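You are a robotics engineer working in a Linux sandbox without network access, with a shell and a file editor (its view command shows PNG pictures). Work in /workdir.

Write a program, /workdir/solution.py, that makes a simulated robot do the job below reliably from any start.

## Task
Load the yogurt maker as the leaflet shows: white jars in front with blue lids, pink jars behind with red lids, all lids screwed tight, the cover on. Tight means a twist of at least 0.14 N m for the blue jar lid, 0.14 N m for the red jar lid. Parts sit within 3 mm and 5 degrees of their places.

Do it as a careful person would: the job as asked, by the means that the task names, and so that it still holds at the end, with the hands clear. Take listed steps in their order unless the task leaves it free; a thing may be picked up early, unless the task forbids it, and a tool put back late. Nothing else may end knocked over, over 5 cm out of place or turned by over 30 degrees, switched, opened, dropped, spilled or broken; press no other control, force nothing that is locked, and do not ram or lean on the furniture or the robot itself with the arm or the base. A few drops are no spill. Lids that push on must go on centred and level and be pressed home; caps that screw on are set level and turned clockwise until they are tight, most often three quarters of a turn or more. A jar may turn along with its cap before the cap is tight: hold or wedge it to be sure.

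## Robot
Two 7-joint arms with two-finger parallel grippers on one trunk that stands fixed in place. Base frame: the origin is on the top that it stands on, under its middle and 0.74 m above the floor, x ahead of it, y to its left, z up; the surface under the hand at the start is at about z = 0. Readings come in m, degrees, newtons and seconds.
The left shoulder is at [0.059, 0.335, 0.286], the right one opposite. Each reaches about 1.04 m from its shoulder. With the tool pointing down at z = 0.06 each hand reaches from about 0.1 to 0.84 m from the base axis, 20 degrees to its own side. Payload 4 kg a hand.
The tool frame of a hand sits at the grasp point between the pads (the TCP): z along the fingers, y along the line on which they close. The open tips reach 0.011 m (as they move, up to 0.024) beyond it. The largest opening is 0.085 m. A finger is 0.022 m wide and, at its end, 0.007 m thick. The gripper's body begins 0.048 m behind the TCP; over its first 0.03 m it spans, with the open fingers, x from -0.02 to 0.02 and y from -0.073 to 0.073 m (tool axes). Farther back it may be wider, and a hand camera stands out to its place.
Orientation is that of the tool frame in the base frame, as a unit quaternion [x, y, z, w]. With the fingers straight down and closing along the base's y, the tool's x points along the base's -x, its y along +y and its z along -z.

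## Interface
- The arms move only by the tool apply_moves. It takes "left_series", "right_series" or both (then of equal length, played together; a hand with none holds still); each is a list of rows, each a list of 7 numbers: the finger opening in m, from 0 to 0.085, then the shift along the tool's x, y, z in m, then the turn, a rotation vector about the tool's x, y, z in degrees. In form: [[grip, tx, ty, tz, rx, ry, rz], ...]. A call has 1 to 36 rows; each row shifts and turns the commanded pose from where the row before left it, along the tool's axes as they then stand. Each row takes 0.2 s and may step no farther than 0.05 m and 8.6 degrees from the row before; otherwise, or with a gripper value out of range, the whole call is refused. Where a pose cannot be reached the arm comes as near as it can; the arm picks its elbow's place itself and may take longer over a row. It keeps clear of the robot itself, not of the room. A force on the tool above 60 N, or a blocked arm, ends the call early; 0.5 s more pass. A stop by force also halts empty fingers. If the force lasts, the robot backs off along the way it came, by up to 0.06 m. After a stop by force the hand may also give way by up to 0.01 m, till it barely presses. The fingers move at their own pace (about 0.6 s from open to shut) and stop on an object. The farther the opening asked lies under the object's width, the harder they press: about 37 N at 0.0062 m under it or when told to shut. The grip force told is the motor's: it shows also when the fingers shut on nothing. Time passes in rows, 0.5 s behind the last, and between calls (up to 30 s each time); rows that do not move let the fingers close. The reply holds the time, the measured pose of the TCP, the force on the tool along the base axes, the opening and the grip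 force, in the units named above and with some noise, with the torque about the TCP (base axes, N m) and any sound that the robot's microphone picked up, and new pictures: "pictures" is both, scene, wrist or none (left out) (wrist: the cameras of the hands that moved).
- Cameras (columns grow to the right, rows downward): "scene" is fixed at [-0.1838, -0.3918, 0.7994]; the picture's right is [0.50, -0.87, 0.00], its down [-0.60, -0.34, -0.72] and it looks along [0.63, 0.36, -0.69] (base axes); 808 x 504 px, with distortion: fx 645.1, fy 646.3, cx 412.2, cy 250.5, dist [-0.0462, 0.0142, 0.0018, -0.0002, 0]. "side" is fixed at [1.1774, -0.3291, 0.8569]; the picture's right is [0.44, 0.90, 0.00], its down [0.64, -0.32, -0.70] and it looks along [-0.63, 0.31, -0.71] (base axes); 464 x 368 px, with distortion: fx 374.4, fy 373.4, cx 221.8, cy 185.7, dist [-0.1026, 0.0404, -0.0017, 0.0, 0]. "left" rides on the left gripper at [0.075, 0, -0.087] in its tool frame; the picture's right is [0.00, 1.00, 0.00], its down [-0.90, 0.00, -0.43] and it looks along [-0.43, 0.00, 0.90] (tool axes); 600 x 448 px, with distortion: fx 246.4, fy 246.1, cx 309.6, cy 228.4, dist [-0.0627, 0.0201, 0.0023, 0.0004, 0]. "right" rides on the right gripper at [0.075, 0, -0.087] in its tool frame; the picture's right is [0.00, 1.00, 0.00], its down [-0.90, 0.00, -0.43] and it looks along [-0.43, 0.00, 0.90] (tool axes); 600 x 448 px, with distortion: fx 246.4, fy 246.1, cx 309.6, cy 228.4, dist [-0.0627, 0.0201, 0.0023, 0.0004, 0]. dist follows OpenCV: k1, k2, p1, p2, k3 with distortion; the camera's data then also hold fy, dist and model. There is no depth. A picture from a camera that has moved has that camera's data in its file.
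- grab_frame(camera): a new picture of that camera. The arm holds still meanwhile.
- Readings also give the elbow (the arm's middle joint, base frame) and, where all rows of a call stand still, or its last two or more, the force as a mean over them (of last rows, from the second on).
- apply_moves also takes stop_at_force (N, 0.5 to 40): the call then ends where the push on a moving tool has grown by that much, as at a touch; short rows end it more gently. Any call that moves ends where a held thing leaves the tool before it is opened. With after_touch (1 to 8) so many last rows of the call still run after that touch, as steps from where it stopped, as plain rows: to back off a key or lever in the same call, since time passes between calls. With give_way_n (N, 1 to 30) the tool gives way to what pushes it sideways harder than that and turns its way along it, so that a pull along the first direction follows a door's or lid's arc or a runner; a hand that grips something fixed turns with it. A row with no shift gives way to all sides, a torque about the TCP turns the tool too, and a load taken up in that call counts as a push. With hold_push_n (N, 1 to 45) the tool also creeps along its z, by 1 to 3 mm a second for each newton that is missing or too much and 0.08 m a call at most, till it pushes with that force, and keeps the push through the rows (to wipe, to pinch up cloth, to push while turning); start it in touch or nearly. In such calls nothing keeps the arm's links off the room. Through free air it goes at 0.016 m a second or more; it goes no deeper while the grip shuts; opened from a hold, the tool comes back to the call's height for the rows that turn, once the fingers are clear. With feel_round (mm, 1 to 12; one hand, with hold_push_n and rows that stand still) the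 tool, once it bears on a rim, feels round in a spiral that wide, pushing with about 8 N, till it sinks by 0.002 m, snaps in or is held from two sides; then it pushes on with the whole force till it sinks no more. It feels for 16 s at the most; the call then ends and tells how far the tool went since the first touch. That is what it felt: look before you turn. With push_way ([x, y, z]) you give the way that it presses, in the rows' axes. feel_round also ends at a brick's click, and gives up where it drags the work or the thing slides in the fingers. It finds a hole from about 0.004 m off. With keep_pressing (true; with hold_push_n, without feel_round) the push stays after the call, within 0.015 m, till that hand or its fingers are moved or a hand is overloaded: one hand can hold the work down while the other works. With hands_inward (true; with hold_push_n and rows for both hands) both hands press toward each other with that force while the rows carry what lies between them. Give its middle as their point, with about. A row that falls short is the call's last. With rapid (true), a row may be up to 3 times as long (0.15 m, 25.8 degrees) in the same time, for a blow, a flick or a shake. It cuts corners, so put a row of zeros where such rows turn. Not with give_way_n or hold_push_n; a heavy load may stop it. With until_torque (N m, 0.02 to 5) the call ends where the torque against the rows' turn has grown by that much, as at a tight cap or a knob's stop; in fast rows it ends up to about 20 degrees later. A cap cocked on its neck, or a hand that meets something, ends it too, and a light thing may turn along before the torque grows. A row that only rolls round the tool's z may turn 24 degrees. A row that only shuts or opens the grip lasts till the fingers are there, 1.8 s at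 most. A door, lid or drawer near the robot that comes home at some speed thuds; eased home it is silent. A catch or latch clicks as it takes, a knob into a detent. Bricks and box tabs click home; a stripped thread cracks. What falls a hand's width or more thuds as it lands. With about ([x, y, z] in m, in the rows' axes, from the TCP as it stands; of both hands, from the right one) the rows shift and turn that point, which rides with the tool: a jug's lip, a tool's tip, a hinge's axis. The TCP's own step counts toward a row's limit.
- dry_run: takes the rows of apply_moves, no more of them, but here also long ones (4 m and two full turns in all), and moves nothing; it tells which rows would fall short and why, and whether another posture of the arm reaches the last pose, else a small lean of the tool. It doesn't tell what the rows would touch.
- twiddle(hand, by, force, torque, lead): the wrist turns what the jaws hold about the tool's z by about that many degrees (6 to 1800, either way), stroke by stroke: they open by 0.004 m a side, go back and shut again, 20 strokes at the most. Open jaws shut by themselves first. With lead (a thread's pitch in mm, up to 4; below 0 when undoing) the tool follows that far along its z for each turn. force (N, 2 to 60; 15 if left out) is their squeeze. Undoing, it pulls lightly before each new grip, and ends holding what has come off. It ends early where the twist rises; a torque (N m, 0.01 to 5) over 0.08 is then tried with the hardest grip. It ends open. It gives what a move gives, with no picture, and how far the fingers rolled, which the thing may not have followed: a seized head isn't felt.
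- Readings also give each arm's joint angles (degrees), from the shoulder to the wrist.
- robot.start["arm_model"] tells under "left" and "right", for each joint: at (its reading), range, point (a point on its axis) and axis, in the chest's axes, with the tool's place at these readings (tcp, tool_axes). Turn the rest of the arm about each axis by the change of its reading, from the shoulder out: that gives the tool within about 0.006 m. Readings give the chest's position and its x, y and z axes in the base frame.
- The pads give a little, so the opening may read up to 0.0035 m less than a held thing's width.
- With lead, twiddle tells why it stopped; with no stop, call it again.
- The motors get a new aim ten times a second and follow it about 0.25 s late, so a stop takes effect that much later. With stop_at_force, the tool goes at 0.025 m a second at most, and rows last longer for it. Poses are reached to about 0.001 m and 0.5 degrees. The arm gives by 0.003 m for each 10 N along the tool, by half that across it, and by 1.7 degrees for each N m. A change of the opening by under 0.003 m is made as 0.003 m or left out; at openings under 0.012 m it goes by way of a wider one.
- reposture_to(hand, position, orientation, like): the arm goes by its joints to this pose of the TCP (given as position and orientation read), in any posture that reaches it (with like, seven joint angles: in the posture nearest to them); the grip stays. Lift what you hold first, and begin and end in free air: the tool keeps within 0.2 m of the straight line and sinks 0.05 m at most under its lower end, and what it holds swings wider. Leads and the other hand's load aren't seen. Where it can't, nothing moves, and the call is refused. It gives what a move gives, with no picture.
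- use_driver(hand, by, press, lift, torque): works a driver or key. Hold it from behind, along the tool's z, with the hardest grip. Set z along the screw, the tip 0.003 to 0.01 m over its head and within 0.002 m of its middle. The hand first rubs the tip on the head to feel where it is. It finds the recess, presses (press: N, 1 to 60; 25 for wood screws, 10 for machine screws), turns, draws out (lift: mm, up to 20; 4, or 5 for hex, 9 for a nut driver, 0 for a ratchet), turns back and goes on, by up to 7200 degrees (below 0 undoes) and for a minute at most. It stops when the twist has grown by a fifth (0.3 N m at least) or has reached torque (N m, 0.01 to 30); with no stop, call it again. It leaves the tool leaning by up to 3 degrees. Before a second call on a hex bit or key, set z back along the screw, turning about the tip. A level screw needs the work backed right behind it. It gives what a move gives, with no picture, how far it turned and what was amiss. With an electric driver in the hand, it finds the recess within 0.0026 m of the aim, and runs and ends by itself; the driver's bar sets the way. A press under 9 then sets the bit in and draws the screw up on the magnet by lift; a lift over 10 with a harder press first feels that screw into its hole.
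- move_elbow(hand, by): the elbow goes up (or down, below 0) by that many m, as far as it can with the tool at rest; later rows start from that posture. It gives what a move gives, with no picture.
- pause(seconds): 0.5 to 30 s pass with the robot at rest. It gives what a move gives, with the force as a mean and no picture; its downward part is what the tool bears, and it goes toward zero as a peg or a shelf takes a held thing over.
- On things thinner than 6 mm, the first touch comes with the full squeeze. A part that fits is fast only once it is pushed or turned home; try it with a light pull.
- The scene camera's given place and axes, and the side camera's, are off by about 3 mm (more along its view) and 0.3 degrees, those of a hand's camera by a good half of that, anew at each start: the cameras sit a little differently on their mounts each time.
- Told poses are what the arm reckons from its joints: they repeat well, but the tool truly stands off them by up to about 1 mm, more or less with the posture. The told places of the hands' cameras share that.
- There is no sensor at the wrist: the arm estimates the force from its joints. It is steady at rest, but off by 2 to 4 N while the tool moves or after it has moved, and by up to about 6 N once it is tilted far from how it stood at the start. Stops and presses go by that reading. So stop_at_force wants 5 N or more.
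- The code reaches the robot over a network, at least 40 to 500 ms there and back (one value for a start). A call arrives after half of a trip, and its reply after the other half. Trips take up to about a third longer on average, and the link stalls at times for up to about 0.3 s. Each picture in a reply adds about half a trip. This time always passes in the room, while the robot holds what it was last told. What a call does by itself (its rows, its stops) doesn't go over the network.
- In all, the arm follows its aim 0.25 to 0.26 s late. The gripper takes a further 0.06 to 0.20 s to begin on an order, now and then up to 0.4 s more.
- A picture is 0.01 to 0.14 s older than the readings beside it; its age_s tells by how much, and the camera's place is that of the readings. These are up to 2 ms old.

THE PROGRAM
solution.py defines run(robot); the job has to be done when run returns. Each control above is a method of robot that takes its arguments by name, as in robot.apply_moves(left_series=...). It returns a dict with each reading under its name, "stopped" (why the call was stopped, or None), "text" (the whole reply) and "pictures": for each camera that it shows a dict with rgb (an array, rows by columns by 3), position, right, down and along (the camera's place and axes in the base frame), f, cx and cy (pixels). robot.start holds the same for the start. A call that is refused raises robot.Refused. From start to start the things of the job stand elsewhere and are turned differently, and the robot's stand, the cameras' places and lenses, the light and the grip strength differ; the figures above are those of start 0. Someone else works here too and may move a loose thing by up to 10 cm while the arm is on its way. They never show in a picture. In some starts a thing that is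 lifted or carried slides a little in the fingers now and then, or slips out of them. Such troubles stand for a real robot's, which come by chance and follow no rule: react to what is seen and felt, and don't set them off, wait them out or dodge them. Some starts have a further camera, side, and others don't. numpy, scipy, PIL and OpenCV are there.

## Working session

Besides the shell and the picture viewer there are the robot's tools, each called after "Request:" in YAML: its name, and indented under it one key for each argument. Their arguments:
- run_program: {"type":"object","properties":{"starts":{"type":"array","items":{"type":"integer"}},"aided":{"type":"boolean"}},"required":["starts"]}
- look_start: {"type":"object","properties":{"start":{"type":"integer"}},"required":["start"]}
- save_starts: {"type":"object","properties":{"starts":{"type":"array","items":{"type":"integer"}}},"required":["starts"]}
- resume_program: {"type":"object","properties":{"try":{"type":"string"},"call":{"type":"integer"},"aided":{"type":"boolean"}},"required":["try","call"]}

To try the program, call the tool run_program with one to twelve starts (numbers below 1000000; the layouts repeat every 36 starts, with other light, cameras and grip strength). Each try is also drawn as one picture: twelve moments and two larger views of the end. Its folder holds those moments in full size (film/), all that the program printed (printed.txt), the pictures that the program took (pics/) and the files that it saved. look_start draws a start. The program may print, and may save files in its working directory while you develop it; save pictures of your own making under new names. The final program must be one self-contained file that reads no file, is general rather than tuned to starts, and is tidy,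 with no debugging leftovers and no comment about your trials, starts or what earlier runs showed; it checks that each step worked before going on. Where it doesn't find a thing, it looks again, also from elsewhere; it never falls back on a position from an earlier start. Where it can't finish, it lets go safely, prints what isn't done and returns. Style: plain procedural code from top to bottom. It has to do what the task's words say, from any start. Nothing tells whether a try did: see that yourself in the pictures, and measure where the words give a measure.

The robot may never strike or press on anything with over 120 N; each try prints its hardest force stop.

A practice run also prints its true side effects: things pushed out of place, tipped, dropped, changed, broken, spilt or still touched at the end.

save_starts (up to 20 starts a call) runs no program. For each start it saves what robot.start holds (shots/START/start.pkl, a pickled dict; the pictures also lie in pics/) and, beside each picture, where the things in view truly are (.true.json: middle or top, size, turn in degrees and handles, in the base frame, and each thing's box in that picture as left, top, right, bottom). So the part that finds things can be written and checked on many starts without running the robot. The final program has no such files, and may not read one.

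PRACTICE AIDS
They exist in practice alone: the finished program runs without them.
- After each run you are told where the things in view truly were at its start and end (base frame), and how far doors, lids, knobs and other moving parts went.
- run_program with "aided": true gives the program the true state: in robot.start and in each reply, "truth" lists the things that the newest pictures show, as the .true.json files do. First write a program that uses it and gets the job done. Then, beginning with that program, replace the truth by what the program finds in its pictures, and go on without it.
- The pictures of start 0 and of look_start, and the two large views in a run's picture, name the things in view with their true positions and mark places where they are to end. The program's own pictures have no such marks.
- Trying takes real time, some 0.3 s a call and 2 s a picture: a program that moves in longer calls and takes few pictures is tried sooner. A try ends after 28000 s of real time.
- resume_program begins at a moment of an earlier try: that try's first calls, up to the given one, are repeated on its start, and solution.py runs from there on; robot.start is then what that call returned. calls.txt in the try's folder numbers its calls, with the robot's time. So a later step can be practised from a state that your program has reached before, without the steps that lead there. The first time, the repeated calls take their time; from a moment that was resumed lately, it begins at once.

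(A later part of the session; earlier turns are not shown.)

View /workdir/dev/a.png

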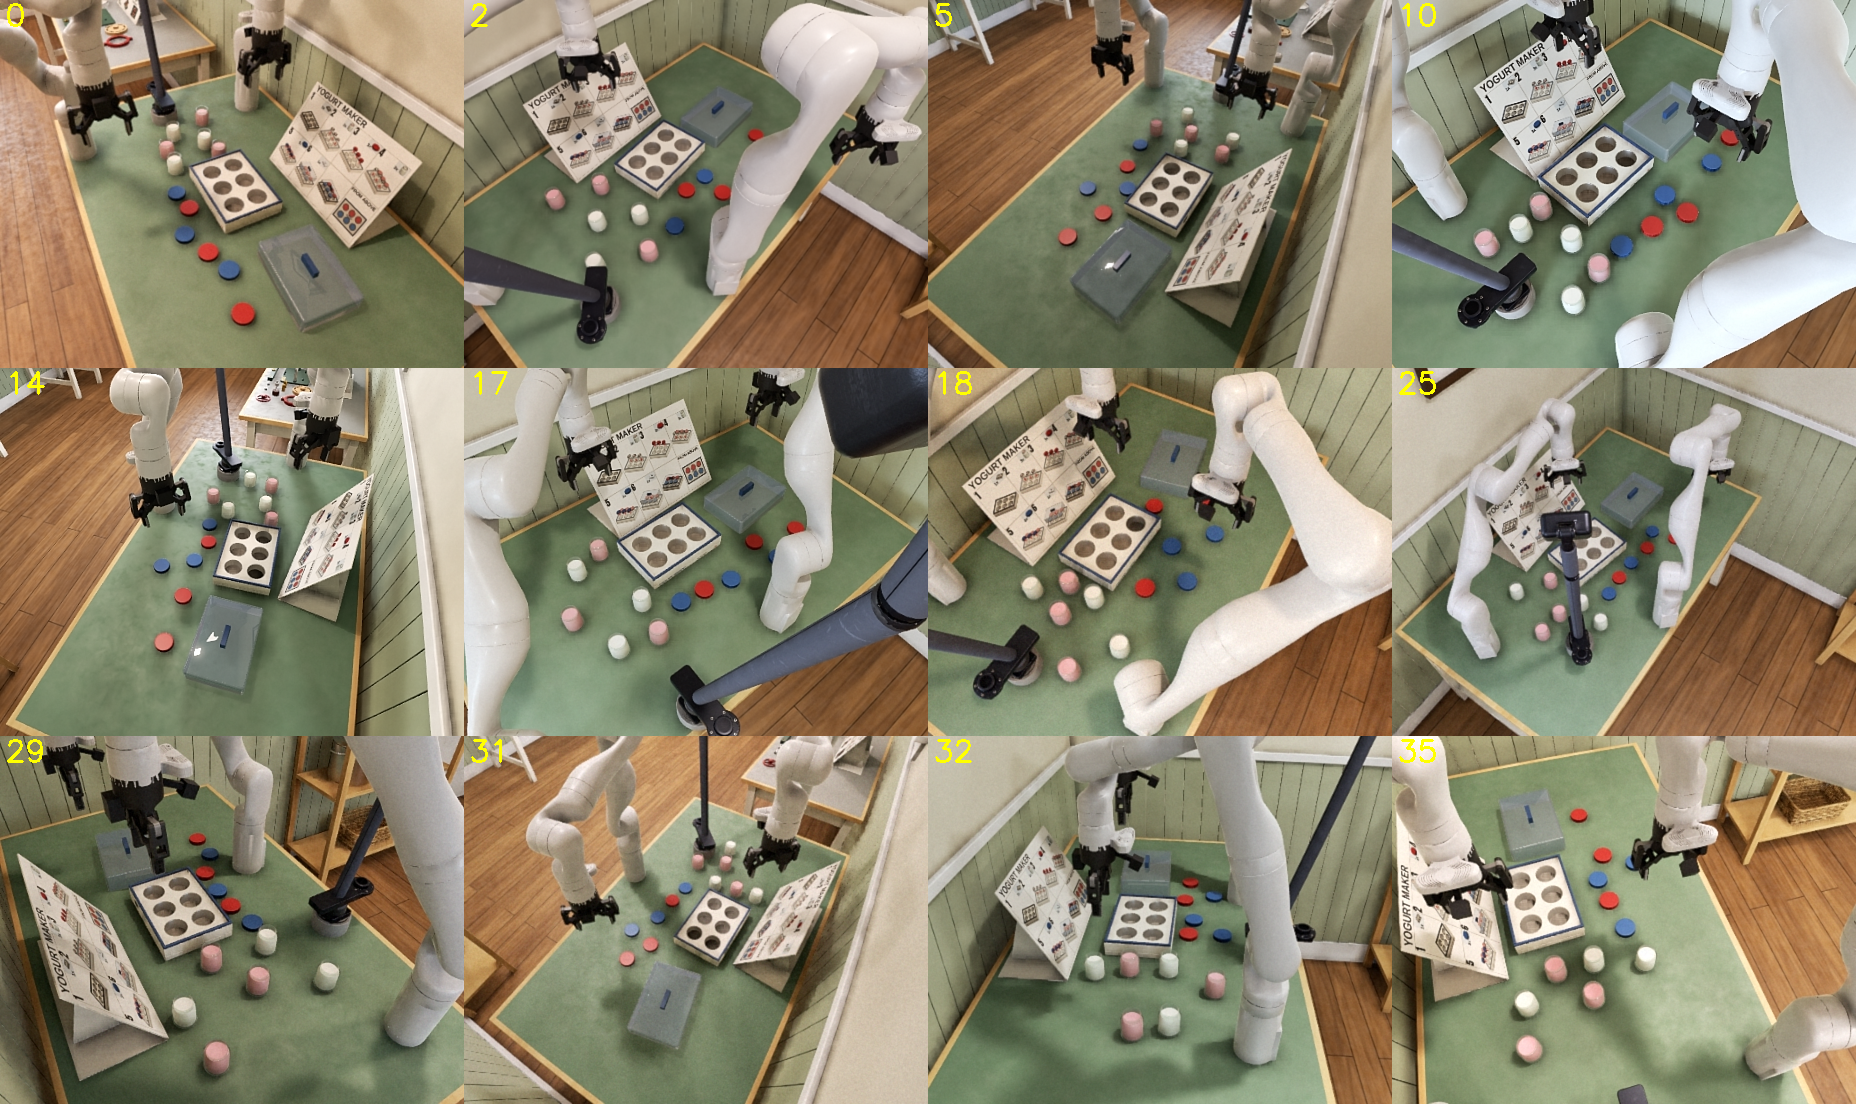

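```bash
cd /workdir; cat > dev/lib0.py <<'E'
import numpy as np, cv2, pickle, time
from scipy.spatial.transform import Rotation as Rot
DOWN=np.diag([-1.,1.,-1.])
def Rz(a): return Rot.from_euler('z',a,degrees=True).as_matrix()
def Ry(a): return Rot.from_euler('y',a,degrees=True).as_matrix()
def Rx(a): return Rot.from_euler('x',a,degrees=True).as_matrix()
S={}
def note(r):
    S['last']=r; return r
def pose(h):
    r=S['last']; return np.array(r[h+'_position']),Rot.from_quat(r[h+'_orientation']).as_matrix()
def rows_to(p0,R0,p1,R1,g,step=0.04,turn=8.0):
    rv=Rot.from_matrix(R0.T@R1).as_rotvec(degrees=True)
    n=max(1,int(np.ceil(max(np.linalg.norm(p1-p0)/step,np.linalg.norm(rv)/turn))))
    rows=[];R=R0
    for i in range(n):
        rows.append([g,*(R.T@(p1-p0)/n),*(rv/n)]); R=R@Rot.from_rotvec(rv/n,degrees=True).as_matrix()
    return [[float(x) for x in r] for r in rows]
def go(h,p,R=None,g=None,step=0.04,turn=8.0,**k):
    p0,R0=pose(h)
    if g is None: g=S['g'][h]
    S['g'][h]=g
    rows=rows_to(p0,R0,np.array(p,float),R0 if R is None else R,g,step,turn)
    for i in range(0,len(rows),36):
        r=note(S['robot'].apply_moves(**{h+'_series':rows[i:i+36]},**k))
        if r['stopped']: break
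    return r
def brief(h,tag=''):
    r=S['last']; p,R=pose(h)
    print(tag,'t',r['time'],'p',np.round(p,4),'z',np.round(R[:,2],3),'yaw %.1f'%np.degrees(np.arctan2(-R[1,0],-R[0,0])),'F',r[h+'_wrist_force'],'T',r[h+'_torque'],'g',r[h+'_grip_width'],r[h+'_grip_force'],'q',r[h+'_joint angles'],'stop',r['stopped'], {k:v for k,v in r.items() if 'sound' in k or 'hear' in k})
def init(robot):
    S['robot']=robot; S['last']=robot.start; S['g']={h:min(.085,robot.start[h+'_grip_width']) for h in('left','right')}
def snap(h):
    r=S['robot'].grab_frame(camera=h); return r
E
cat dev/lib0.py > solution.py; cat >> solution.py <<'E'
def run(robot):
    init(robot)
    print([a for a in dir(robot) if not a.startswith('_')])
    print(robot.start.get('truth'))
    r=robot.dry_run(right_series=rows_to(*pose('right'),np.array([0.93,-0.11,0.02]),DOWN,0.085,step=0.3))
    print(r)
    r=robot.dry_run(right_series=rows_to(*pose('right'),np.array([0.5,-0.11,0.02]),DOWN,0.085,step=0.3))
    print(r)
    r=go('left',[0.3,0.35,0.4]); print({k:v for k,v in r.items() if k!='pictures'})
    go('right',[0.475,0.054,0.2],DOWN); brief('right')
    r=snap('right'); print({k:v for k,v in r.items() if k!='pictures'})
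    go('right',[0.475,0.01,0.11],DOWN); brief('right'); snap('right')
    go('right',[0.298,-0.07,0.12],DOWN); brief('right'); snap('right')
    go('right',[0.298,-0.07,0.08],DOWN); brief('right'); snap('right')
    go('right',[0.298,-0.07,0.12],DOWN)
    go('right',[0.475,-0.17,0.12],Rz(90)@DOWN); brief('right'); snap('right')
    go('right',[0.475,-0.17,0.08],Rz(90)@Ry(-30)@DOWN); brief('right'); snap('right')
    go('right',[0.5,0.12,0.22],Rz(90)@Ry(-50)@DOWN); brief('right'); snap('right')
    go('right',[0.6,-0.1,0.25],DOWN); brief('right')
    go('right',[0.78,0.08,0.18],Ry(-20)@DOWN); brief('right'); snap('right')
E
```

```text
(no output)
```

Request:
run_program:
  starts: [0]
  aided: true

```text
start 0: the program ran to its end; ended at 25 s after 21 calls; force stops 0; side effects: none; picture: runs/005_start0/film.png
truly, at the start (base frame, m): yogurt maker base middle [0.475, 0.054, 0.027], turned 0.0 degrees; white yogurt jar middle [0.298, -0.07, 0.033], turned -5.0 degrees; white yogurt jar middle [0.225, 0.07, 0.033], turned -4.0 degrees; white yogurt jar middle [0.133, -0.012, 0.033], turned -12.0 degrees; pink yogurt jar middle [0.301, 0.089, 0.033], turned -2.0 degrees; pink yogurt jar middle [0.214, -0.067, 0.033], turned -14.0 degrees; pink yogurt jar middle [0.092, 0.119, 0.033], turned -3.0 degrees; clear cover middle [0.829, 0.082, 0.039], turned -5.0 degrees; blue jar lid middle [0.4, -0.106, 0.007], turned 6.0 degrees; blue jar lid middle [0.561, -0.145, 0.007], turned 115.0 degrees; blue jar lid middle [0.719, -0.085, 0.007], turned 5.0 degrees; red jar lid middle [0.475, -0.095, 0.007], turned 0.0 degrees; red jar lid middle [0.644, -0.111, 0.007], turned 4.0 degrees; red jar lid middle [0.843, -0.111, 0.007], turned 82.0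 degrees; yogurt maker leaflet middle [0.595, 0.339, 0.133], turned 1.0 degrees
truly, at the end (base frame, m): yogurt maker base middle [0.475, 0.054, 0.027], turned 0.0 degrees; white yogurt jar middle [0.298, -0.07, 0.033], turned -5.0 degrees; white yogurt jar middle [0.225, 0.07, 0.033], turned -4.0 degrees; white yogurt jar middle [0.133, -0.012, 0.033], turned -12.0 degrees; pink yogurt jar middle [0.301, 0.089, 0.033], turned -2.0 degrees; pink yogurt jar middle [0.214, -0.067, 0.033], turned -14.0 degrees; pink yogurt jar middle [0.092, 0.119, 0.033], turned -3.0 degrees; clear cover middle [0.829, 0.082, 0.039], turned -5.0 degrees; blue jar lid middle [0.4, -0.106, 0.007], turned 6.0 degrees; blue jar lid middle [0.561, -0.145, 0.007], turned 115.0 degrees; blue jar lid middle [0.719, -0.085, 0.007], turned 5.0 degrees; red jar lid middle [0.475, -0.095, 0.007], turned 0.0 degrees; red jar lid middle [0.644, -0.111, 0.007], turned 4.0 degrees; red jar lid middle [0.843, -0.111, 0.007], turned 82.0 degrees; yogurt maker leaflet middle [0.595, 0.339, 0.133], turned 1.0 degrees
': [0.0, 0.078]}, {'name': 'blue jar lid', 'centre': [0.4, -0.106, 0.007], 'size': [0.055, 0.055, 0.014], 'yaw': 6.0, 'tilt': 0, 'foot_top_z': [0.0, 0.014]}, {'name': 'blue jar lid', 'centre': [0.561, -0.145, 0.007], 'size': [0.055, 0.055, 0.014], 'yaw': 115.0, 'tilt': 0, 'foot_top_z': [0.0, 0.014]}, {'name': 'blue jar lid', 'centre': [0.719, -0.085, 0.007], 'size': [0.055, 0.055, 0.014], 'yaw': 5.0, 'tilt': 0, 'foot_top_z': [0.0, 0.014]}, {'name': 'red jar lid', 'centre': [0.475, -0.095, 0.007], 'size': [0.055, 0.055, 0.014], 'yaw': 0.0, 'tilt': 0, 'foot_top_z': [0.0, 0.014]}, {'name': 'red jar lid', 'centre': [0.644, -0.111, 0.007], 'size': [0.055, 0.055, 0.014], 'yaw': 4.0, 'tilt': 0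, 'foot_top_z': [0.0, 0.014]}, {'name': 'red jar lid', 'centre': [0.843, -0.111, 0.007], 'size': [0.055, 0.055, 0.014], 'yaw': 82.0, 'tilt': 0, 'foot_top_z': [0.0, 0.014]}, {'name': 'yogurt maker leaflet', 'centre': [0.595, 0.339, 0.133], 'size': [0.42, 0.193, 0.265], 'yaw': 1.0, 'tilt': 0, 'foot_top_z': [0.0, 0.265]}]}
 t 9.3 p [0.4747 0.0119 0.11  ] z [-0.    -0.002 -1.   ] yaw -0.1 F [0.6, 0.5, -0.2] T [-0.09, 0.07, 0.08] g 0.0851 0.0 q [10.6, 56.2, -58.7, 81.8, 49.2, 69.7, 104.9] stop None {}
 t 11.1 p [ 0.2981 -0.0718  0.1197] z [ 0.004  0.006 -1.   ] yaw 0.3 F [0.5, 0.6, -1.5] T [-0.06, -0.05, 0.04] g 0.0851 0.0 q [2.9, 39.4, -65.7, 118.8, 46.7, 52.7, 85.3] stop None {}
 t 12.0 p [ 0.2977 -0.0687  0.0793] z [-0.008  0.    -1.   ] yaw -0.2 F [-0.1, 0.5, -0.6] T [-0.02, -0.13, 0.07] g 0.0851 0.1 q [7.3, 43.5, -59.6, 120.3, 52.1, 48.1, 80.6] stop None {}
 t 17.0 p [ 0.4654 -0.1627  0.1187] z [-0.006  0.    -1.   ] yaw 85.1 F [0.6, 0.8, -1.2] T [-0.07, -0.01, 0.06] g 0.0851 0.1 q [-13.4, 91.3, -116.9, 102.2, 85.0, 116.5, 175.3] stop None {}
 t 18.0 p [ 0.4644 -0.1642  0.1169] z [-0.003  0.033 -0.999] yaw 85.1 F [1.1, 0.1, -1.0] T [0.02, 0.08, 0.04] g 0.0851 0.2 q [-13.9, 93.3, -119.2, 103.4, 86.0, 117.3, 175.3] stop None {}
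 t 19.3 p [ 0.4695 -0.1215  0.1334] z [-0.003  0.16  -0.987] yaw 85.3 F [0.1, 0.2, -1.3] T [-0.08, -0.02, -0.03] g 0.0851 0.0 q [-10.2, 96.1, -126.1, 101.5, 88.8, 117.4, 175.6] stop None {}
 t 22.2 p [ 0.5998 -0.0998  0.2502] z [ 0.002 -0.    -1.   ] yaw -0.1 F [0.3, 0.0, -1.0] T [-0.02, 0.02, -0.01] g 0.0851 0.0 q [-1.9, 63.2, -88.2, 55.7, 66.5, 103.4, 123.9] stop None {}
 t 24.6 p [0.7468 0.047  0.192 ] z [ 0.289 -0.    -0.957] yaw -0.1 F [-0.8, -0.9, -1.2] T [0.14, -0.18, -0.02] g 0.0851 0.0 q [31.5, 74.6, -74.2, 3.2, 82.8, 90.5, 146.4] stop None {}
```

```bash
cd /workdir; ls runs/005_start0 runs/005_start0/*/; cat runs/005_start0/calls.txt; cut -c1-1800 runs/005_start0/printed.txt | head -8; cd runs/005_start0/pics; python3 -c "
import cv2,numpy as np,glob
f=sorted(glob.glob('*right.png')); print(f)
ims=[cv2.imread(x) for x in f][-8:]
while len(ims)<9: ims.append(ims[0]*0)
cv2.imwrite('/workdir/dev/a.png',np.vstack([np.hstack(ims[:3]),np.hstack(ims[3:6]),np.hstack(ims[6:9])]))"
```

```text
runs/005_start0:
calls.txt
film
film.png
pics
printed.txt
solution.py

runs/005_start0/film/:
00_0s.png
01_0s.png
02_7s.png
03_7s.png
04_13s.png
05_13s.png
06_19s.png
07_19s.png
08_25s.png
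09_25s.png
10_25s.png
11_25s.png

runs/005_start0/pics/:
000_left.json
000_left.png
000_right.json
000_right.png
000_scene.json
000_scene.png
000_side.json
000_side.png
006_right.json
006_right.png
008_right.json
008_right.png
010_right.json
010_right.png
012_right.json
012_right.png
016_right.json
016_right.png
018_right.json
018_right.png
021_right.json
021_right.png
025_right.json
025_right.png
1 0.1 s dry_run
2 0.2 s dry_run
3 4.1 s apply_moves
4 7.2 s apply_moves
5 7.3 s grab_frame
6 9.3 s apply_moves
7 9.5 s grab_frame
8 11.1 s apply_moves
9 11.2 s grab_frame
10 12.0 s apply_moves
11 12.1 s grab_frame
12 13.3 s apply_moves
13 17.0 s apply_moves
14 17.1 s grab_frame
15 18.0 s apply_moves
16 18.1 s grab_frame
17 19.3 s apply_moves
18 19.4 s grab_frame
19 22.2 s apply_moves
20 24.6 s apply_moves
21 24.7 s grab_frame
['Refused', 'start']
[{'name': 'yogurt maker base', 'centre': [0.475, 0.054, 0.027], 'size': [0.262, 0.186, 0.054], 'yaw': 0.0, 'tilt': 0, 'foot_top_z': [0.0, 0.054]}, {'name': 'white yogurt jar', 'centre': [0.298, -0.07, 0.033], 'size': [0.054, 0.054, 0.066], 'yaw': -5.0, 'tilt': 0, 'foot_top_z': [0.0, 0.066]}, {'name': 'white yogurt jar', 'centre': [0.225, 0.07, 0.033], 'size': [0.054, 0.054, 0.066], 'yaw': -4.0, 'tilt': 0, 'foot_top_z': [0.0, 0.066]}, {'name': 'white yogurt jar', 'centre': [0.133, -0.012, 0.033], 'size': [0.054, 0.054, 0.066], 'yaw': -12.0, 'tilt': 0, 'foot_top_z': [0.0, 0.066]}, {'name': 'pink yogurt jar', 'centre': [0.301, 0.089, 0.033], 'size': [0.054, 0.054, 0.066], 'yaw': -2.0, 'tilt': 0, 'foot_top_z': [0.0, 0.066]}, {'name': 'pink yogurt jar', 'centre': [0.214, -0.067, 0.033], 'size': [0.054, 0.054, 0.066], 'yaw': -14.0, 'tilt': 0, 'foot_top_z': [0.0, 0.066]}, {'name': 'pink yogurt jar', 'centre': [0.092, 0.119, 0.033], 'size': [0.054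, 0.054, 0.066], 'yaw': -3.0, 'tilt': 0, 'foot_top_z': [0.0, 0.066]}, {'name': 'clear cover', 'centre': [0.829, 0.082, 0.039], 'size': [0.245, 0.169, 0.078], 'yaw': -5.0, 'tilt': 0, 'foot_top_z': [0.0, 0.078]}, {'name': 'blue jar lid', 'centre': [0.4, -0.106, 0.007], 'size': [0.055, 0.055, 0.014], 'yaw': 6.0, 'tilt': 0, 'foot_top_z': [0.0, 0.014]}, {'name': 'blue jar lid', 'centre': [0.561, -0.145, 0.007], 'size': [0.055, 0.055, 0.014], 'yaw': 115.0, 'tilt': 0, 'foot_top_z': [0.0, 0.014]}, {'name': 'blue jar lid', 'centre': [0.719, -0.085, 0.007], 'size': [0.055, 0.055, 0.014], 'yaw': 5.0, 'tilt': 0, 'foot_top_z': [0.0, 0.014]}, {'name': 'red jar lid', 'centre': [0.475, -0.095, 0.007], 'size': [0.055, 0.055, 0.014], 'yaw': 0.0, 'tilt': 0, 'foot_top_z': [0.0, 0.014]}, {'name': 'red jar lid', 'centre': [0.644, -0.111, 0.007], 'size': [0.
{'stopped': None, 'text': 'right hand would fall short: row 2 (row 2: joint 4 at its end (1 is at the shoulder); short by 0.216 m and 0.0 degrees; no clear posture reaches the last pose from here)', 'right hand would fall short': 'row 2 (row 2: joint 4 at its end (1 is at the shoulder); short by 0.216 m and 0.0 degrees; no clear posture reaches the last pose from here)', 'truth': [{'name': 'yogurt maker base', 'centre': [0.475, 0.054, 0.027], 'size': [0.262, 0.186, 0.054], 'yaw': 0.0, 'tilt': 0, 'foot_top_z': [0.0, 0.054]}, {'name': 'white yogurt jar', 'centre': [0.298, -0.07, 0.033], 'size': [0.054, 0.054, 0.066], 'yaw': -5.0, 'tilt': 0, 'foot_top_z': [0.0, 0.066]}, {'name': 'white yogurt jar', 'centre': [0.225, 0.07, 0.033], 'size': [0.054, 0.054, 0.066], 'yaw': -4.0, 'tilt': 0, 'foot_top_z': [0.0, 0.066]}, {'name': 'white yogurt jar', 'centre': [0.133, -0.012, 0.033], 'size': [0.054, 0.054, 0.066], 'yaw': -12.0, 'tilt': 0, 'foot_top_z':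 [0.0, 0.066]}, {'name': 'pink yogurt jar', 'centre': [0.301, 0.089, 0.033], 'size': [0.054, 0.054, 0.066], 'yaw': -2.0, 'tilt': 0, 'foot_top_z': [0.0, 0.066]}, {'name': 'pink yogurt jar', 'centre': [0.214, -0.067, 0.033], 'size': [0.054, 0.054, 0.066], 'yaw': -14.0, 'tilt': 0, 'foot_top_z': [0.0, 0.066]}, {'name': 'pink yogurt jar', 'centre': [0.092, 0.119, 0.033], 'size': [0.054, 0.054, 0.066], 'yaw': -3.0, 'tilt': 0, 'foot_top_z': [0.0, 0.066]}, {'name': 'clear cover', 'centre': [0.829, 0.082, 0.039], 'size': [0.245, 0.169, 0.078], 'yaw': -5.0, 'tilt': 0, 'foot_top_z': [0.0, 0.078]}, {'name': 'blue jar lid', 'centre': [0.4, -0.106, 0.007], 'size': [0.055, 0.055, 0.014], 'yaw': 6.0, 'tilt': 0, 'foot_top_z': [0.0, 0.014]}, {'name': 'blue jar lid', 'centre': [0.561, -0.145, 0.007], 'size': [0.055, 0.055, 0.014], 'yaw': 115.0, 'tilt': 0
{'stopped': None, 'text': 'every row is in reach', 'every row is in reach': '', 'truth': [{'name': 'yogurt maker base', 'centre': [0.475, 0.054, 0.027], 'size': [0.262, 0.186, 0.054], 'yaw': 0.0, 'tilt': 0, 'foot_top_z': [0.0, 0.054]}, {'name': 'white yogurt jar', 'centre': [0.298, -0.07, 0.033], 'size': [0.054, 0.054, 0.066], 'yaw': -5.0, 'tilt': 0, 'foot_top_z': [0.0, 0.066]}, {'name': 'white yogurt jar', 'centre': [0.225, 0.07, 0.033], 'size': [0.054, 0.054, 0.066], 'yaw': -4.0, 'tilt': 0, 'foot_top_z': [0.0, 0.066]}, {'name': 'white yogurt jar', 'centre': [0.133, -0.012, 0.033], 'size': [0.054, 0.054, 0.066], 'yaw': -12.0, 'tilt': 0, 'foot_top_z': [0.0, 0.066]}, {'name': 'pink yogurt jar', 'centre': [0.301, 0.089, 0.033], 'size': [0.054, 0.054, 0.066], 'yaw': -2.0, 'tilt': 0, 'foot_top_z': [0.0, 0.066]}, {'name': 'pink yogurt jar', 'centre': [0.214, -0.067, 0.033], 'size': [0.054, 0.054, 0.066], 'yaw': -14.0, 'tilt': 0, 'foot_top_z': [0.0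, 0.066]}, {'name': 'pink yogurt jar', 'centre': [0.092, 0.119, 0.033], 'size': [0.054, 0.054, 0.066], 'yaw': -3.0, 'tilt': 0, 'foot_top_z': [0.0, 0.066]}, {'name': 'clear cover', 'centre': [0.829, 0.082, 0.039], 'size': [0.245, 0.169, 0.078], 'yaw': -5.0, 'tilt': 0, 'foot_top_z': [0.0, 0.078]}, {'name': 'blue jar lid', 'centre': [0.4, -0.106, 0.007], 'size': [0.055, 0.055, 0.014], 'yaw': 6.0, 'tilt': 0, 'foot_top_z': [0.0, 0.014]}, {'name': 'blue jar lid', 'centre': [0.561, -0.145, 0.007], 'size': [0.055, 0.055, 0.014], 'yaw': 115.0, 'tilt': 0, 'foot_top_z': [0.0, 0.014]}, {'name': 'blue jar lid', 'centre': [0.719, -0.085, 0.007], 'size': [0.055, 0.055, 0.014], 'yaw': 5.0, 'tilt': 0, 'foot_top_z': [0.0, 0.014]}, {'name': 'red jar lid', 'centre': [0.475, -0.095, 0.007], 'size': [0.055, 0.055, 0.014], 'yaw': 0.0, 'tilt': 0, 'foot_top
{'stopped': None, 'text': "time: 4.1\nleft_position: [0.2997, 0.3504, 0.4002]\nleft_orientation: [0.0, 1.0, -0.002, 0.001]\nleft_wrist_force: [1.2, -2.3, 0.6]\nleft_torque: [0.26, 0.1, 0.14]\nleft_grip_width: 0.0851\nleft_grip_force: 0.0\nleft_joint angles: [32.1, -12.8, 27.9, 99.1, 5.7, 92.1, 175.5]\nleft_elbow: [-0.013, 0.383, 0.697]\nright_position: [0.4732, -0.2685, 0.3446]\nright_orientation: [0.001, 1.0, -0.001, 0.002]\nright_wrist_force: [0.1, 0.1, -0.4]\nright_torque: [-0.03, 0.02, -0.03]\nright_grip_width: 0.0851\nright_grip_force: 0.1\nright_joint angles: [-37.0, 34.2, -81.2, 81.2, 34.0, 92.3, 139.1]\nright_elbow: [0.2381, -0.4781, 0.6381]\nleft joints allow a turn about the tool's z of: [0.0, -360.0]\nchest position: [-0.0002, 0.0, 0.2858]\nchest axes: [[1.0, 0.0, 0.0], [0.0, 1.0, 0.0], [0.0, 0.0, 1.0]]", 'time': 4.1, 'left_position': [0.2997, 0.3504, 0.4002], 'left_orientation': [0.0, 1.0, -0.002, 0.001], 'left_wrist_force': [1.2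, -2.3, 0.6], 'left_torque': [0.26, 0.1, 0.14], 'left_grip_width': 0.0851, 'left_grip_force': 0.0, 'left_joint angles': [32.1, -12.8, 27.9, 99.1, 5.7, 92.1, 175.5], 'left_elbow': [-0.013, 0.383, 0.697], 'right_position': [0.4732, -0.2685, 0.3446], 'right_orientation': [0.001, 1.0, -0.001, 0.002], 'right_wrist_force': [0.1, 0.1, -0.4], 'right_torque': [-0.03, 0.02, -0.03], 'right_grip_width': 0.0851, 'right_grip_force': 0.1, 'right_joint angles': [-37.0, 34.2, -81.2, 81.2, 34.0, 92.3, 139.1], 'right_elbow': [0.2381, -0.4781, 0.6381], "left joints allow a turn about the tool's z of": [0.0, -360.0], 'chest position': [-0.0002, 0.0, 0.2858], 'chest axes': [[1.0, 0.0, 0.0], [0.0, 1.0, 0.0], [0.0, 0.0, 1.0]], 'truth': [{'name': 'yogurt maker base', 'centre': [0.475, 0.054, 0.027], 'size': [0.262, 0.186, 0.054], 'yaw': 0.0, 'tilt': 0, 'foot
 t 7.2 p [0.4757 0.0526 0.2008] z [-0.    -0.002 -1.   ] yaw -0.1 F [0.4, 0.2, -1.5] T [-0.04, 0.08, 0.08] g 0.0851 0.1 q [16.7, 52.4, -60.5, 67.7, 44.1, 82.7, 108.9] stop None {}
{'stopped': None, 'text': 'taken', 'taken': '', 'truth': [{'name': 'yogurt maker base', 'centre': [0.475, 0.054, 0.027], 'size': [0.262, 0.186, 0.054], 'yaw': 0.0, 'tilt': 0, 'foot_top_z': [0.0, 0.054]}, {'name': 'white yogurt jar', 'centre': [0.298, -0.07, 0.033], 'size': [0.054, 0.054, 0.066], 'yaw': -5.0, 'tilt': 0, 'foot_top_z': [0.0, 0.066]}, {'name': 'white yogurt jar', 'centre': [0.225, 0.07, 0.033], 'size': [0.054, 0.054, 0.066], 'yaw': -4.0, 'tilt': 0, 'foot_top_z': [0.0, 0.066]}, {'name': 'white yogurt jar', 'centre': [0.133, -0.012, 0.033], 'size': [0.054, 0.054, 0.066], 'yaw': -12.0, 'tilt': 0, 'foot_top_z': [0.0, 0.066]}, {'name': 'pink yogurt jar', 'centre': [0.301, 0.089, 0.033], 'size': [0.054, 0.054, 0.066], 'yaw': -2.0, 'tilt': 0, 'foot_top_z': [0.0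, 0.066]}, {'name': 'pink yogurt jar', 'centre': [0.214, -0.067, 0.033], 'size': [0.054, 0.054, 0.066], 'yaw': -14.0, 'tilt': 0, 'foot_top_z': [0.0, 0.066]}, {'name': 'pink yogurt jar', 'centre': [0.092, 0.119, 0.033], 'size': [0.054, 0.054, 0.066], 'yaw': -3.0, 'tilt': 0, 'foot_top_z': [0.0, 0.066]}, {'name': 'clear cover', 'centre': [0.829, 0.082, 0.039], 'size': [0.245, 0.169, 0.078], 'yaw': -5.0, 'tilt': 0, 'foot_top_z': [0.0, 0.078]}, {'name': 'blue jar lid', 'centre': [0.4, -0.106, 0.007], 'size': [0.055, 0.055, 0.014], 'yaw': 6.0, 'tilt': 0, 'foot_top_z': [0.0, 0.014]}, {'name': 'blue jar lid', 'centre': [0.561, -0.145, 0.007], 'size': [0.055, 0.055, 0.014], 'yaw': 115.0, 'tilt': 0, 'foot_top_z': [0.0, 0.014]}, {'name': 'blue jar lid', 'centre': [0.719, -0.085, 0.007], 'size': [0.055, 0.055, 0.014], 'yaw': 5.0, 'tilt': 0, 'foot_top_z': [0.0, 0.014]}, {'name': 'red jar lid', 'centre': [0.475, -0.095, 0.007], 'size': [0.055, 0.055, 0.014], 'yaw': 0.0, 'tilt': 0, 'foot_top_z': [0.0, 0.014]}, {'name': 're
 t 9.3 p [0.4747 0.0119 0.11  ] z [-0.    -0.002 -1.   ] yaw -0.1 F [0.6, 0.5, -0.2] T [-0.09, 0.07, 0.08] g 0.0851 0.0 q [10.6, 56.2, -58.7, 81.8, 49.2, 69.7, 104.9] stop None {}
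['000_right.png', '006_right.png', '008_right.png', '010_right.png', '012_right.png', '016_right.png', '018_right.png', '021_right.png', '025_right.png']
```

View /workdir/dev/a.png

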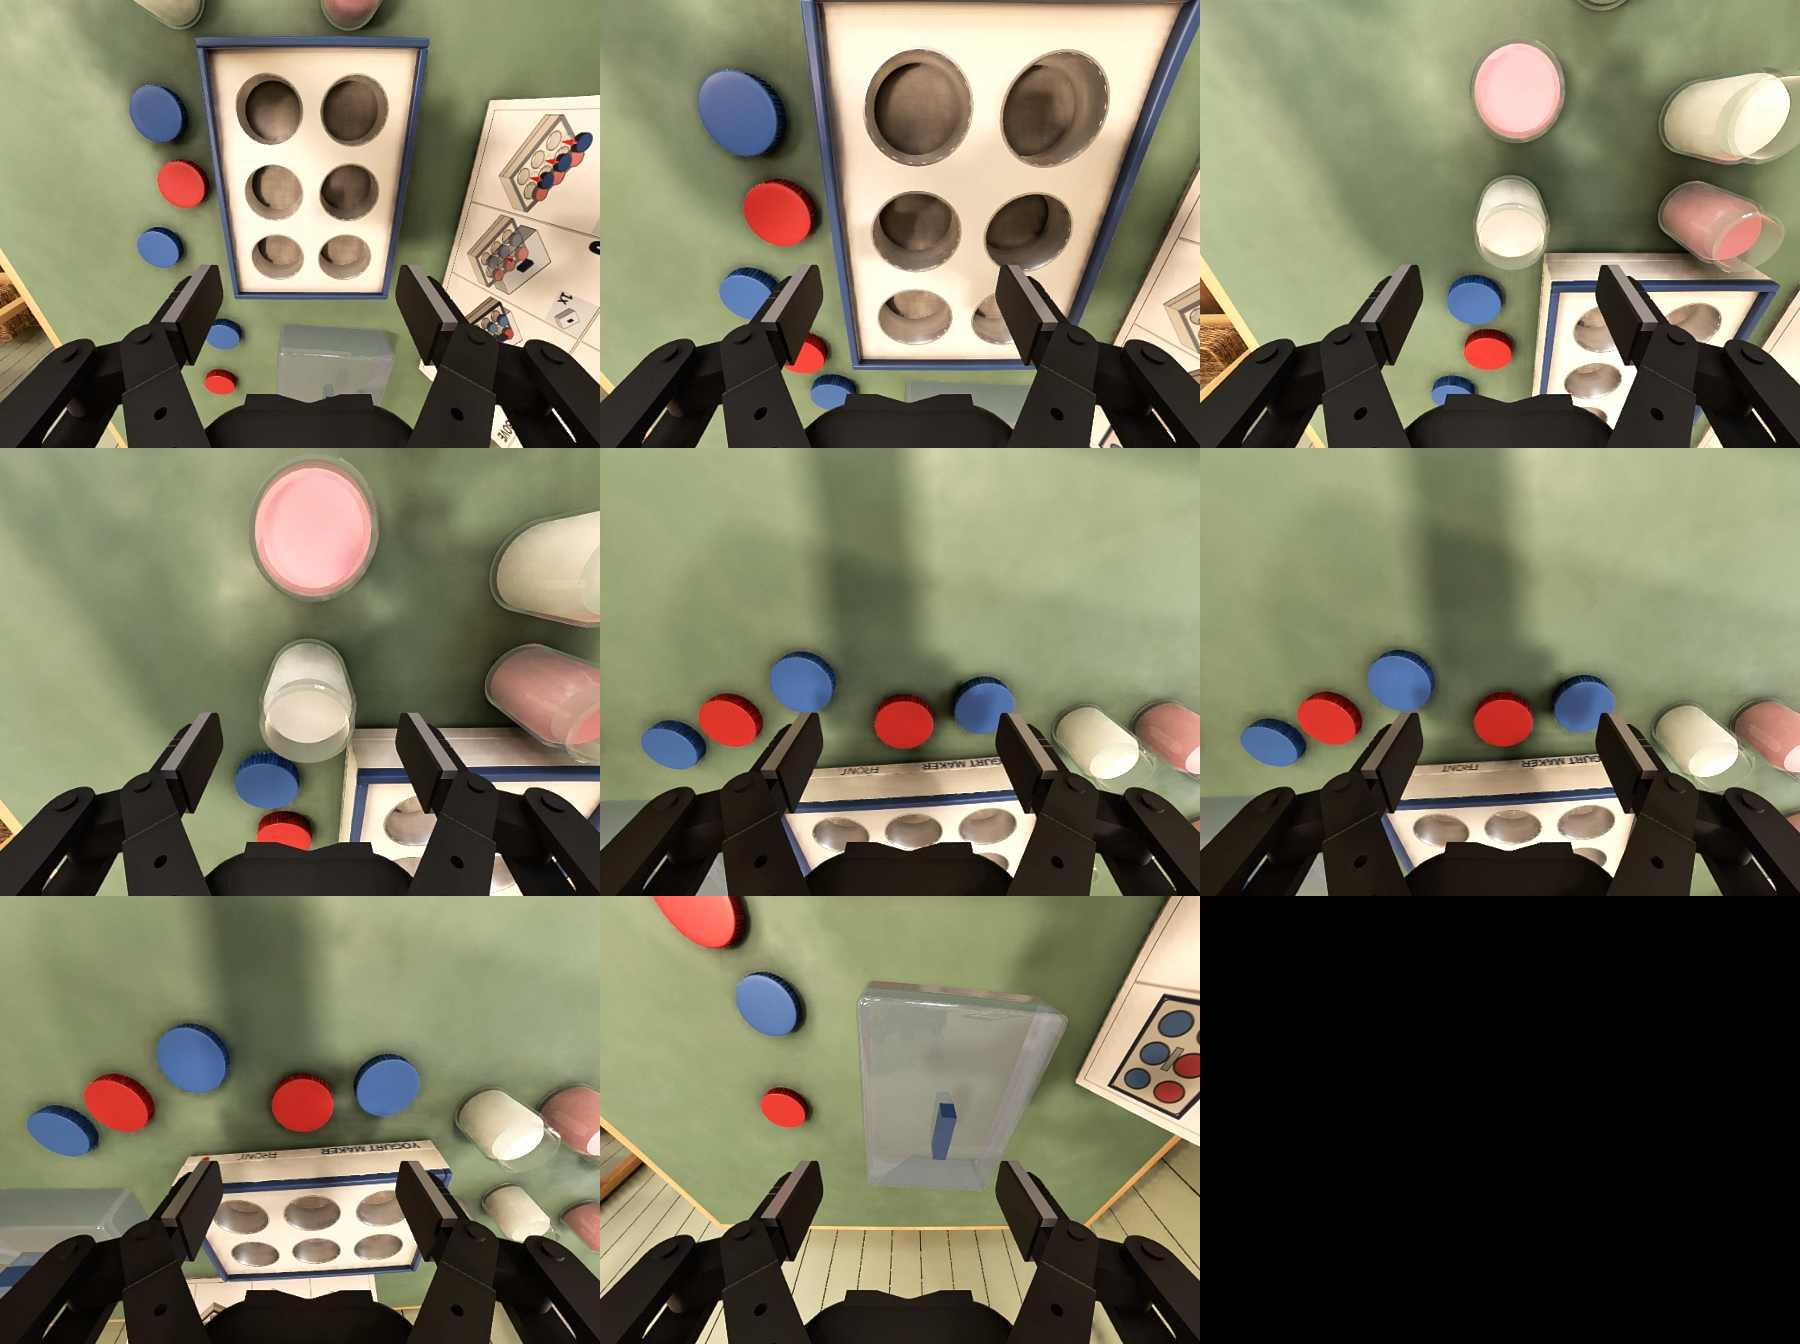

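```bash
cd /workdir; cat > dev/cam.py <<'E'
import numpy as np, cv2, json
def load(path):
    c=json.load(open(path.replace('.png','.json')))
    for k in('position','right','down','along','dist'): c[k]=np.array(c[k],float)
    c['rgb']=cv2.imread(path)[:,:,::-1].copy(); return c
def project(c,P):
    d=np.asarray(P,float)-c['position']; z=d@c['along']; x=d@c['right']/z; y=d@c['down']/z
    k1,k2,p1,p2,k3=c['dist']; r=x*x+y*y; f=1+r*(k1+r*(k2+r*k3))
    return np.stack([c['f']*(x*f+2*p1*x*y+p2*(r+2*x*x))+c['cx'],c['fy']*(y*f+p1*(r+2*y*y)+2*p2*x*y)+c['cy']],-1)
def rays(c,uv):
    K=np.array([[c['f'],0,c['cx']],[0,c['fy'],c['cy']],[0,0,1]])
    n=cv2.undistortPointsIter(np.asarray(uv,float).reshape(-1,1,2),K,c['dist'],None,None,(3,30,1e-9)).reshape(-1,2)
    return n[:,:1]*c['right']+n[:,1:]*c['down']+c['along']
def onplane(c,uv,z):
    d=rays(c,uv); return c['position']+d*((z-c['position'][2])/d[:,2:])
def ortho(c,ctr,z,half,res):
    xs=np.arange(-half[0],half[0],res); ys=np.arange(-half[1],half[1],res)
    X,Y=np.meshgrid(xs+ctr[0],ys+ctr[1],indexing='ij')
    uv=project(c,np.stack([X,Y,X*0+z],-1)).astype(np.float32)
    return cv2.remap(c['rgb'],uv[...,0],uv[...,1],cv2.INTER_CUBIC)
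E
cat > dev/t1.py <<'E'
import sys; sys.path.insert(0,'dev')
from cam import *
from scipy.optimize import least_squares
cs=[load(f'runs/005_start0/pics/{n}_right.png') for n in('006','008')]
for z in (0.044,0.046,0.048,0.05):
  for c in cs:
    g=cv2.cvtColor(c['rgb'],cv2.COLOR_RGB2GRAY)
    m=(g>205).astype(np.uint8)
    cn,hi=cv2.findContours(m,cv2.RETR_CCOMP,cv2.CHAIN_APPROX_NONE)
    out=[]
    for k,h in zip(cn,hi[0]):
        if h[3]<0 or cv2.contourArea(k)<1000: continue
        P=onplane(c,k[:,0],z)[:,:2]
        r=least_squares(lambda x:np.linalg.norm(P-x[:2],axis=1)-x[2],[*P.mean(0),.03],loss='soft_l1',f_scale=.0005)
        out.append(np.round((r.x-[.475,.054,0])*1000,1).tolist())
    print(z,sorted(out))
ims=[ortho(c,(.475,.054),0.048,(.15,.11),.0003) for c in cs]
cv2.imwrite('dev/a.png',np.hstack(ims)[:,:,::-1])
c=load('runs/005_start0/pics/012_right.png'); 
a=cv2.resize(c['rgb'][170:330,230:390],None,fx=5,fy=5,interpolation=cv2.INTER_CUBIC)
b=cv2.resize(c['rgb'][0:160,230:390],None,fx=5,fy=5,interpolation=cv2.INTER_CUBIC)
cv2.imwrite('dev/b.png',np.hstack([a,b])[:,:,::-1])
E
python3 dev/t1.py
```

```text
0.044 [[-78.2, -39.0, 31.1], [-76.6, 38.5, 31.7], [-31.4, 233.0, 41.7], [0.9, -39.5, 30.5], [79.0, -39.7, 31.2], [79.2, 38.2, 31.5]]
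0.044 [[-77.2, 40.8, 32.0], [-76.7, -37.9, 31.4], [1.3, -38.2, 32.1], [80.7, -38.5, 31.8]]
0.046 [[-78.2, -38.7, 30.8], [-76.6, 38.2, 31.4], [-31.7, 231.1, 41.4], [0.3, -39.2, 30.2], [77.8, -39.4, 31.0], [77.9, 37.9, 31.3]]
0.046 [[-77.2, 39.7, 31.6], [-76.7, -38.0, 31.0], [0.3, -38.3, 31.6], [78.6, -38.6, 31.4]]
0.048 [[-78.2, -38.4, 30.6], [-76.6, 37.9, 31.2], [-32.1, 229.1, 41.0], [-0.3, -38.9, 30.0], [76.5, -39.1, 30.7], [76.7, 37.5, 31.0]]
0.048 [[-77.2, 38.7, 31.2], [-76.7, -38.1, 30.5], [-0.7, -38.3, 31.2], [76.6, -38.6, 31.0]]
0.05 [[-78.2, -38.0, 30.3], [-76.6, 37.6, 30.9], [-32.5, 227.2, 40.7], [-0.9, -38.6, 29.7], [75.2, -38.7, 30.4], [75.4, 37.2, 30.8]]
0.05 [[-77.2, 37.6, 30.7], [-76.7, -38.1, 30.1], [-1.7, -38.4, 30.8], [74.5, -38.7, 30.6]]
```

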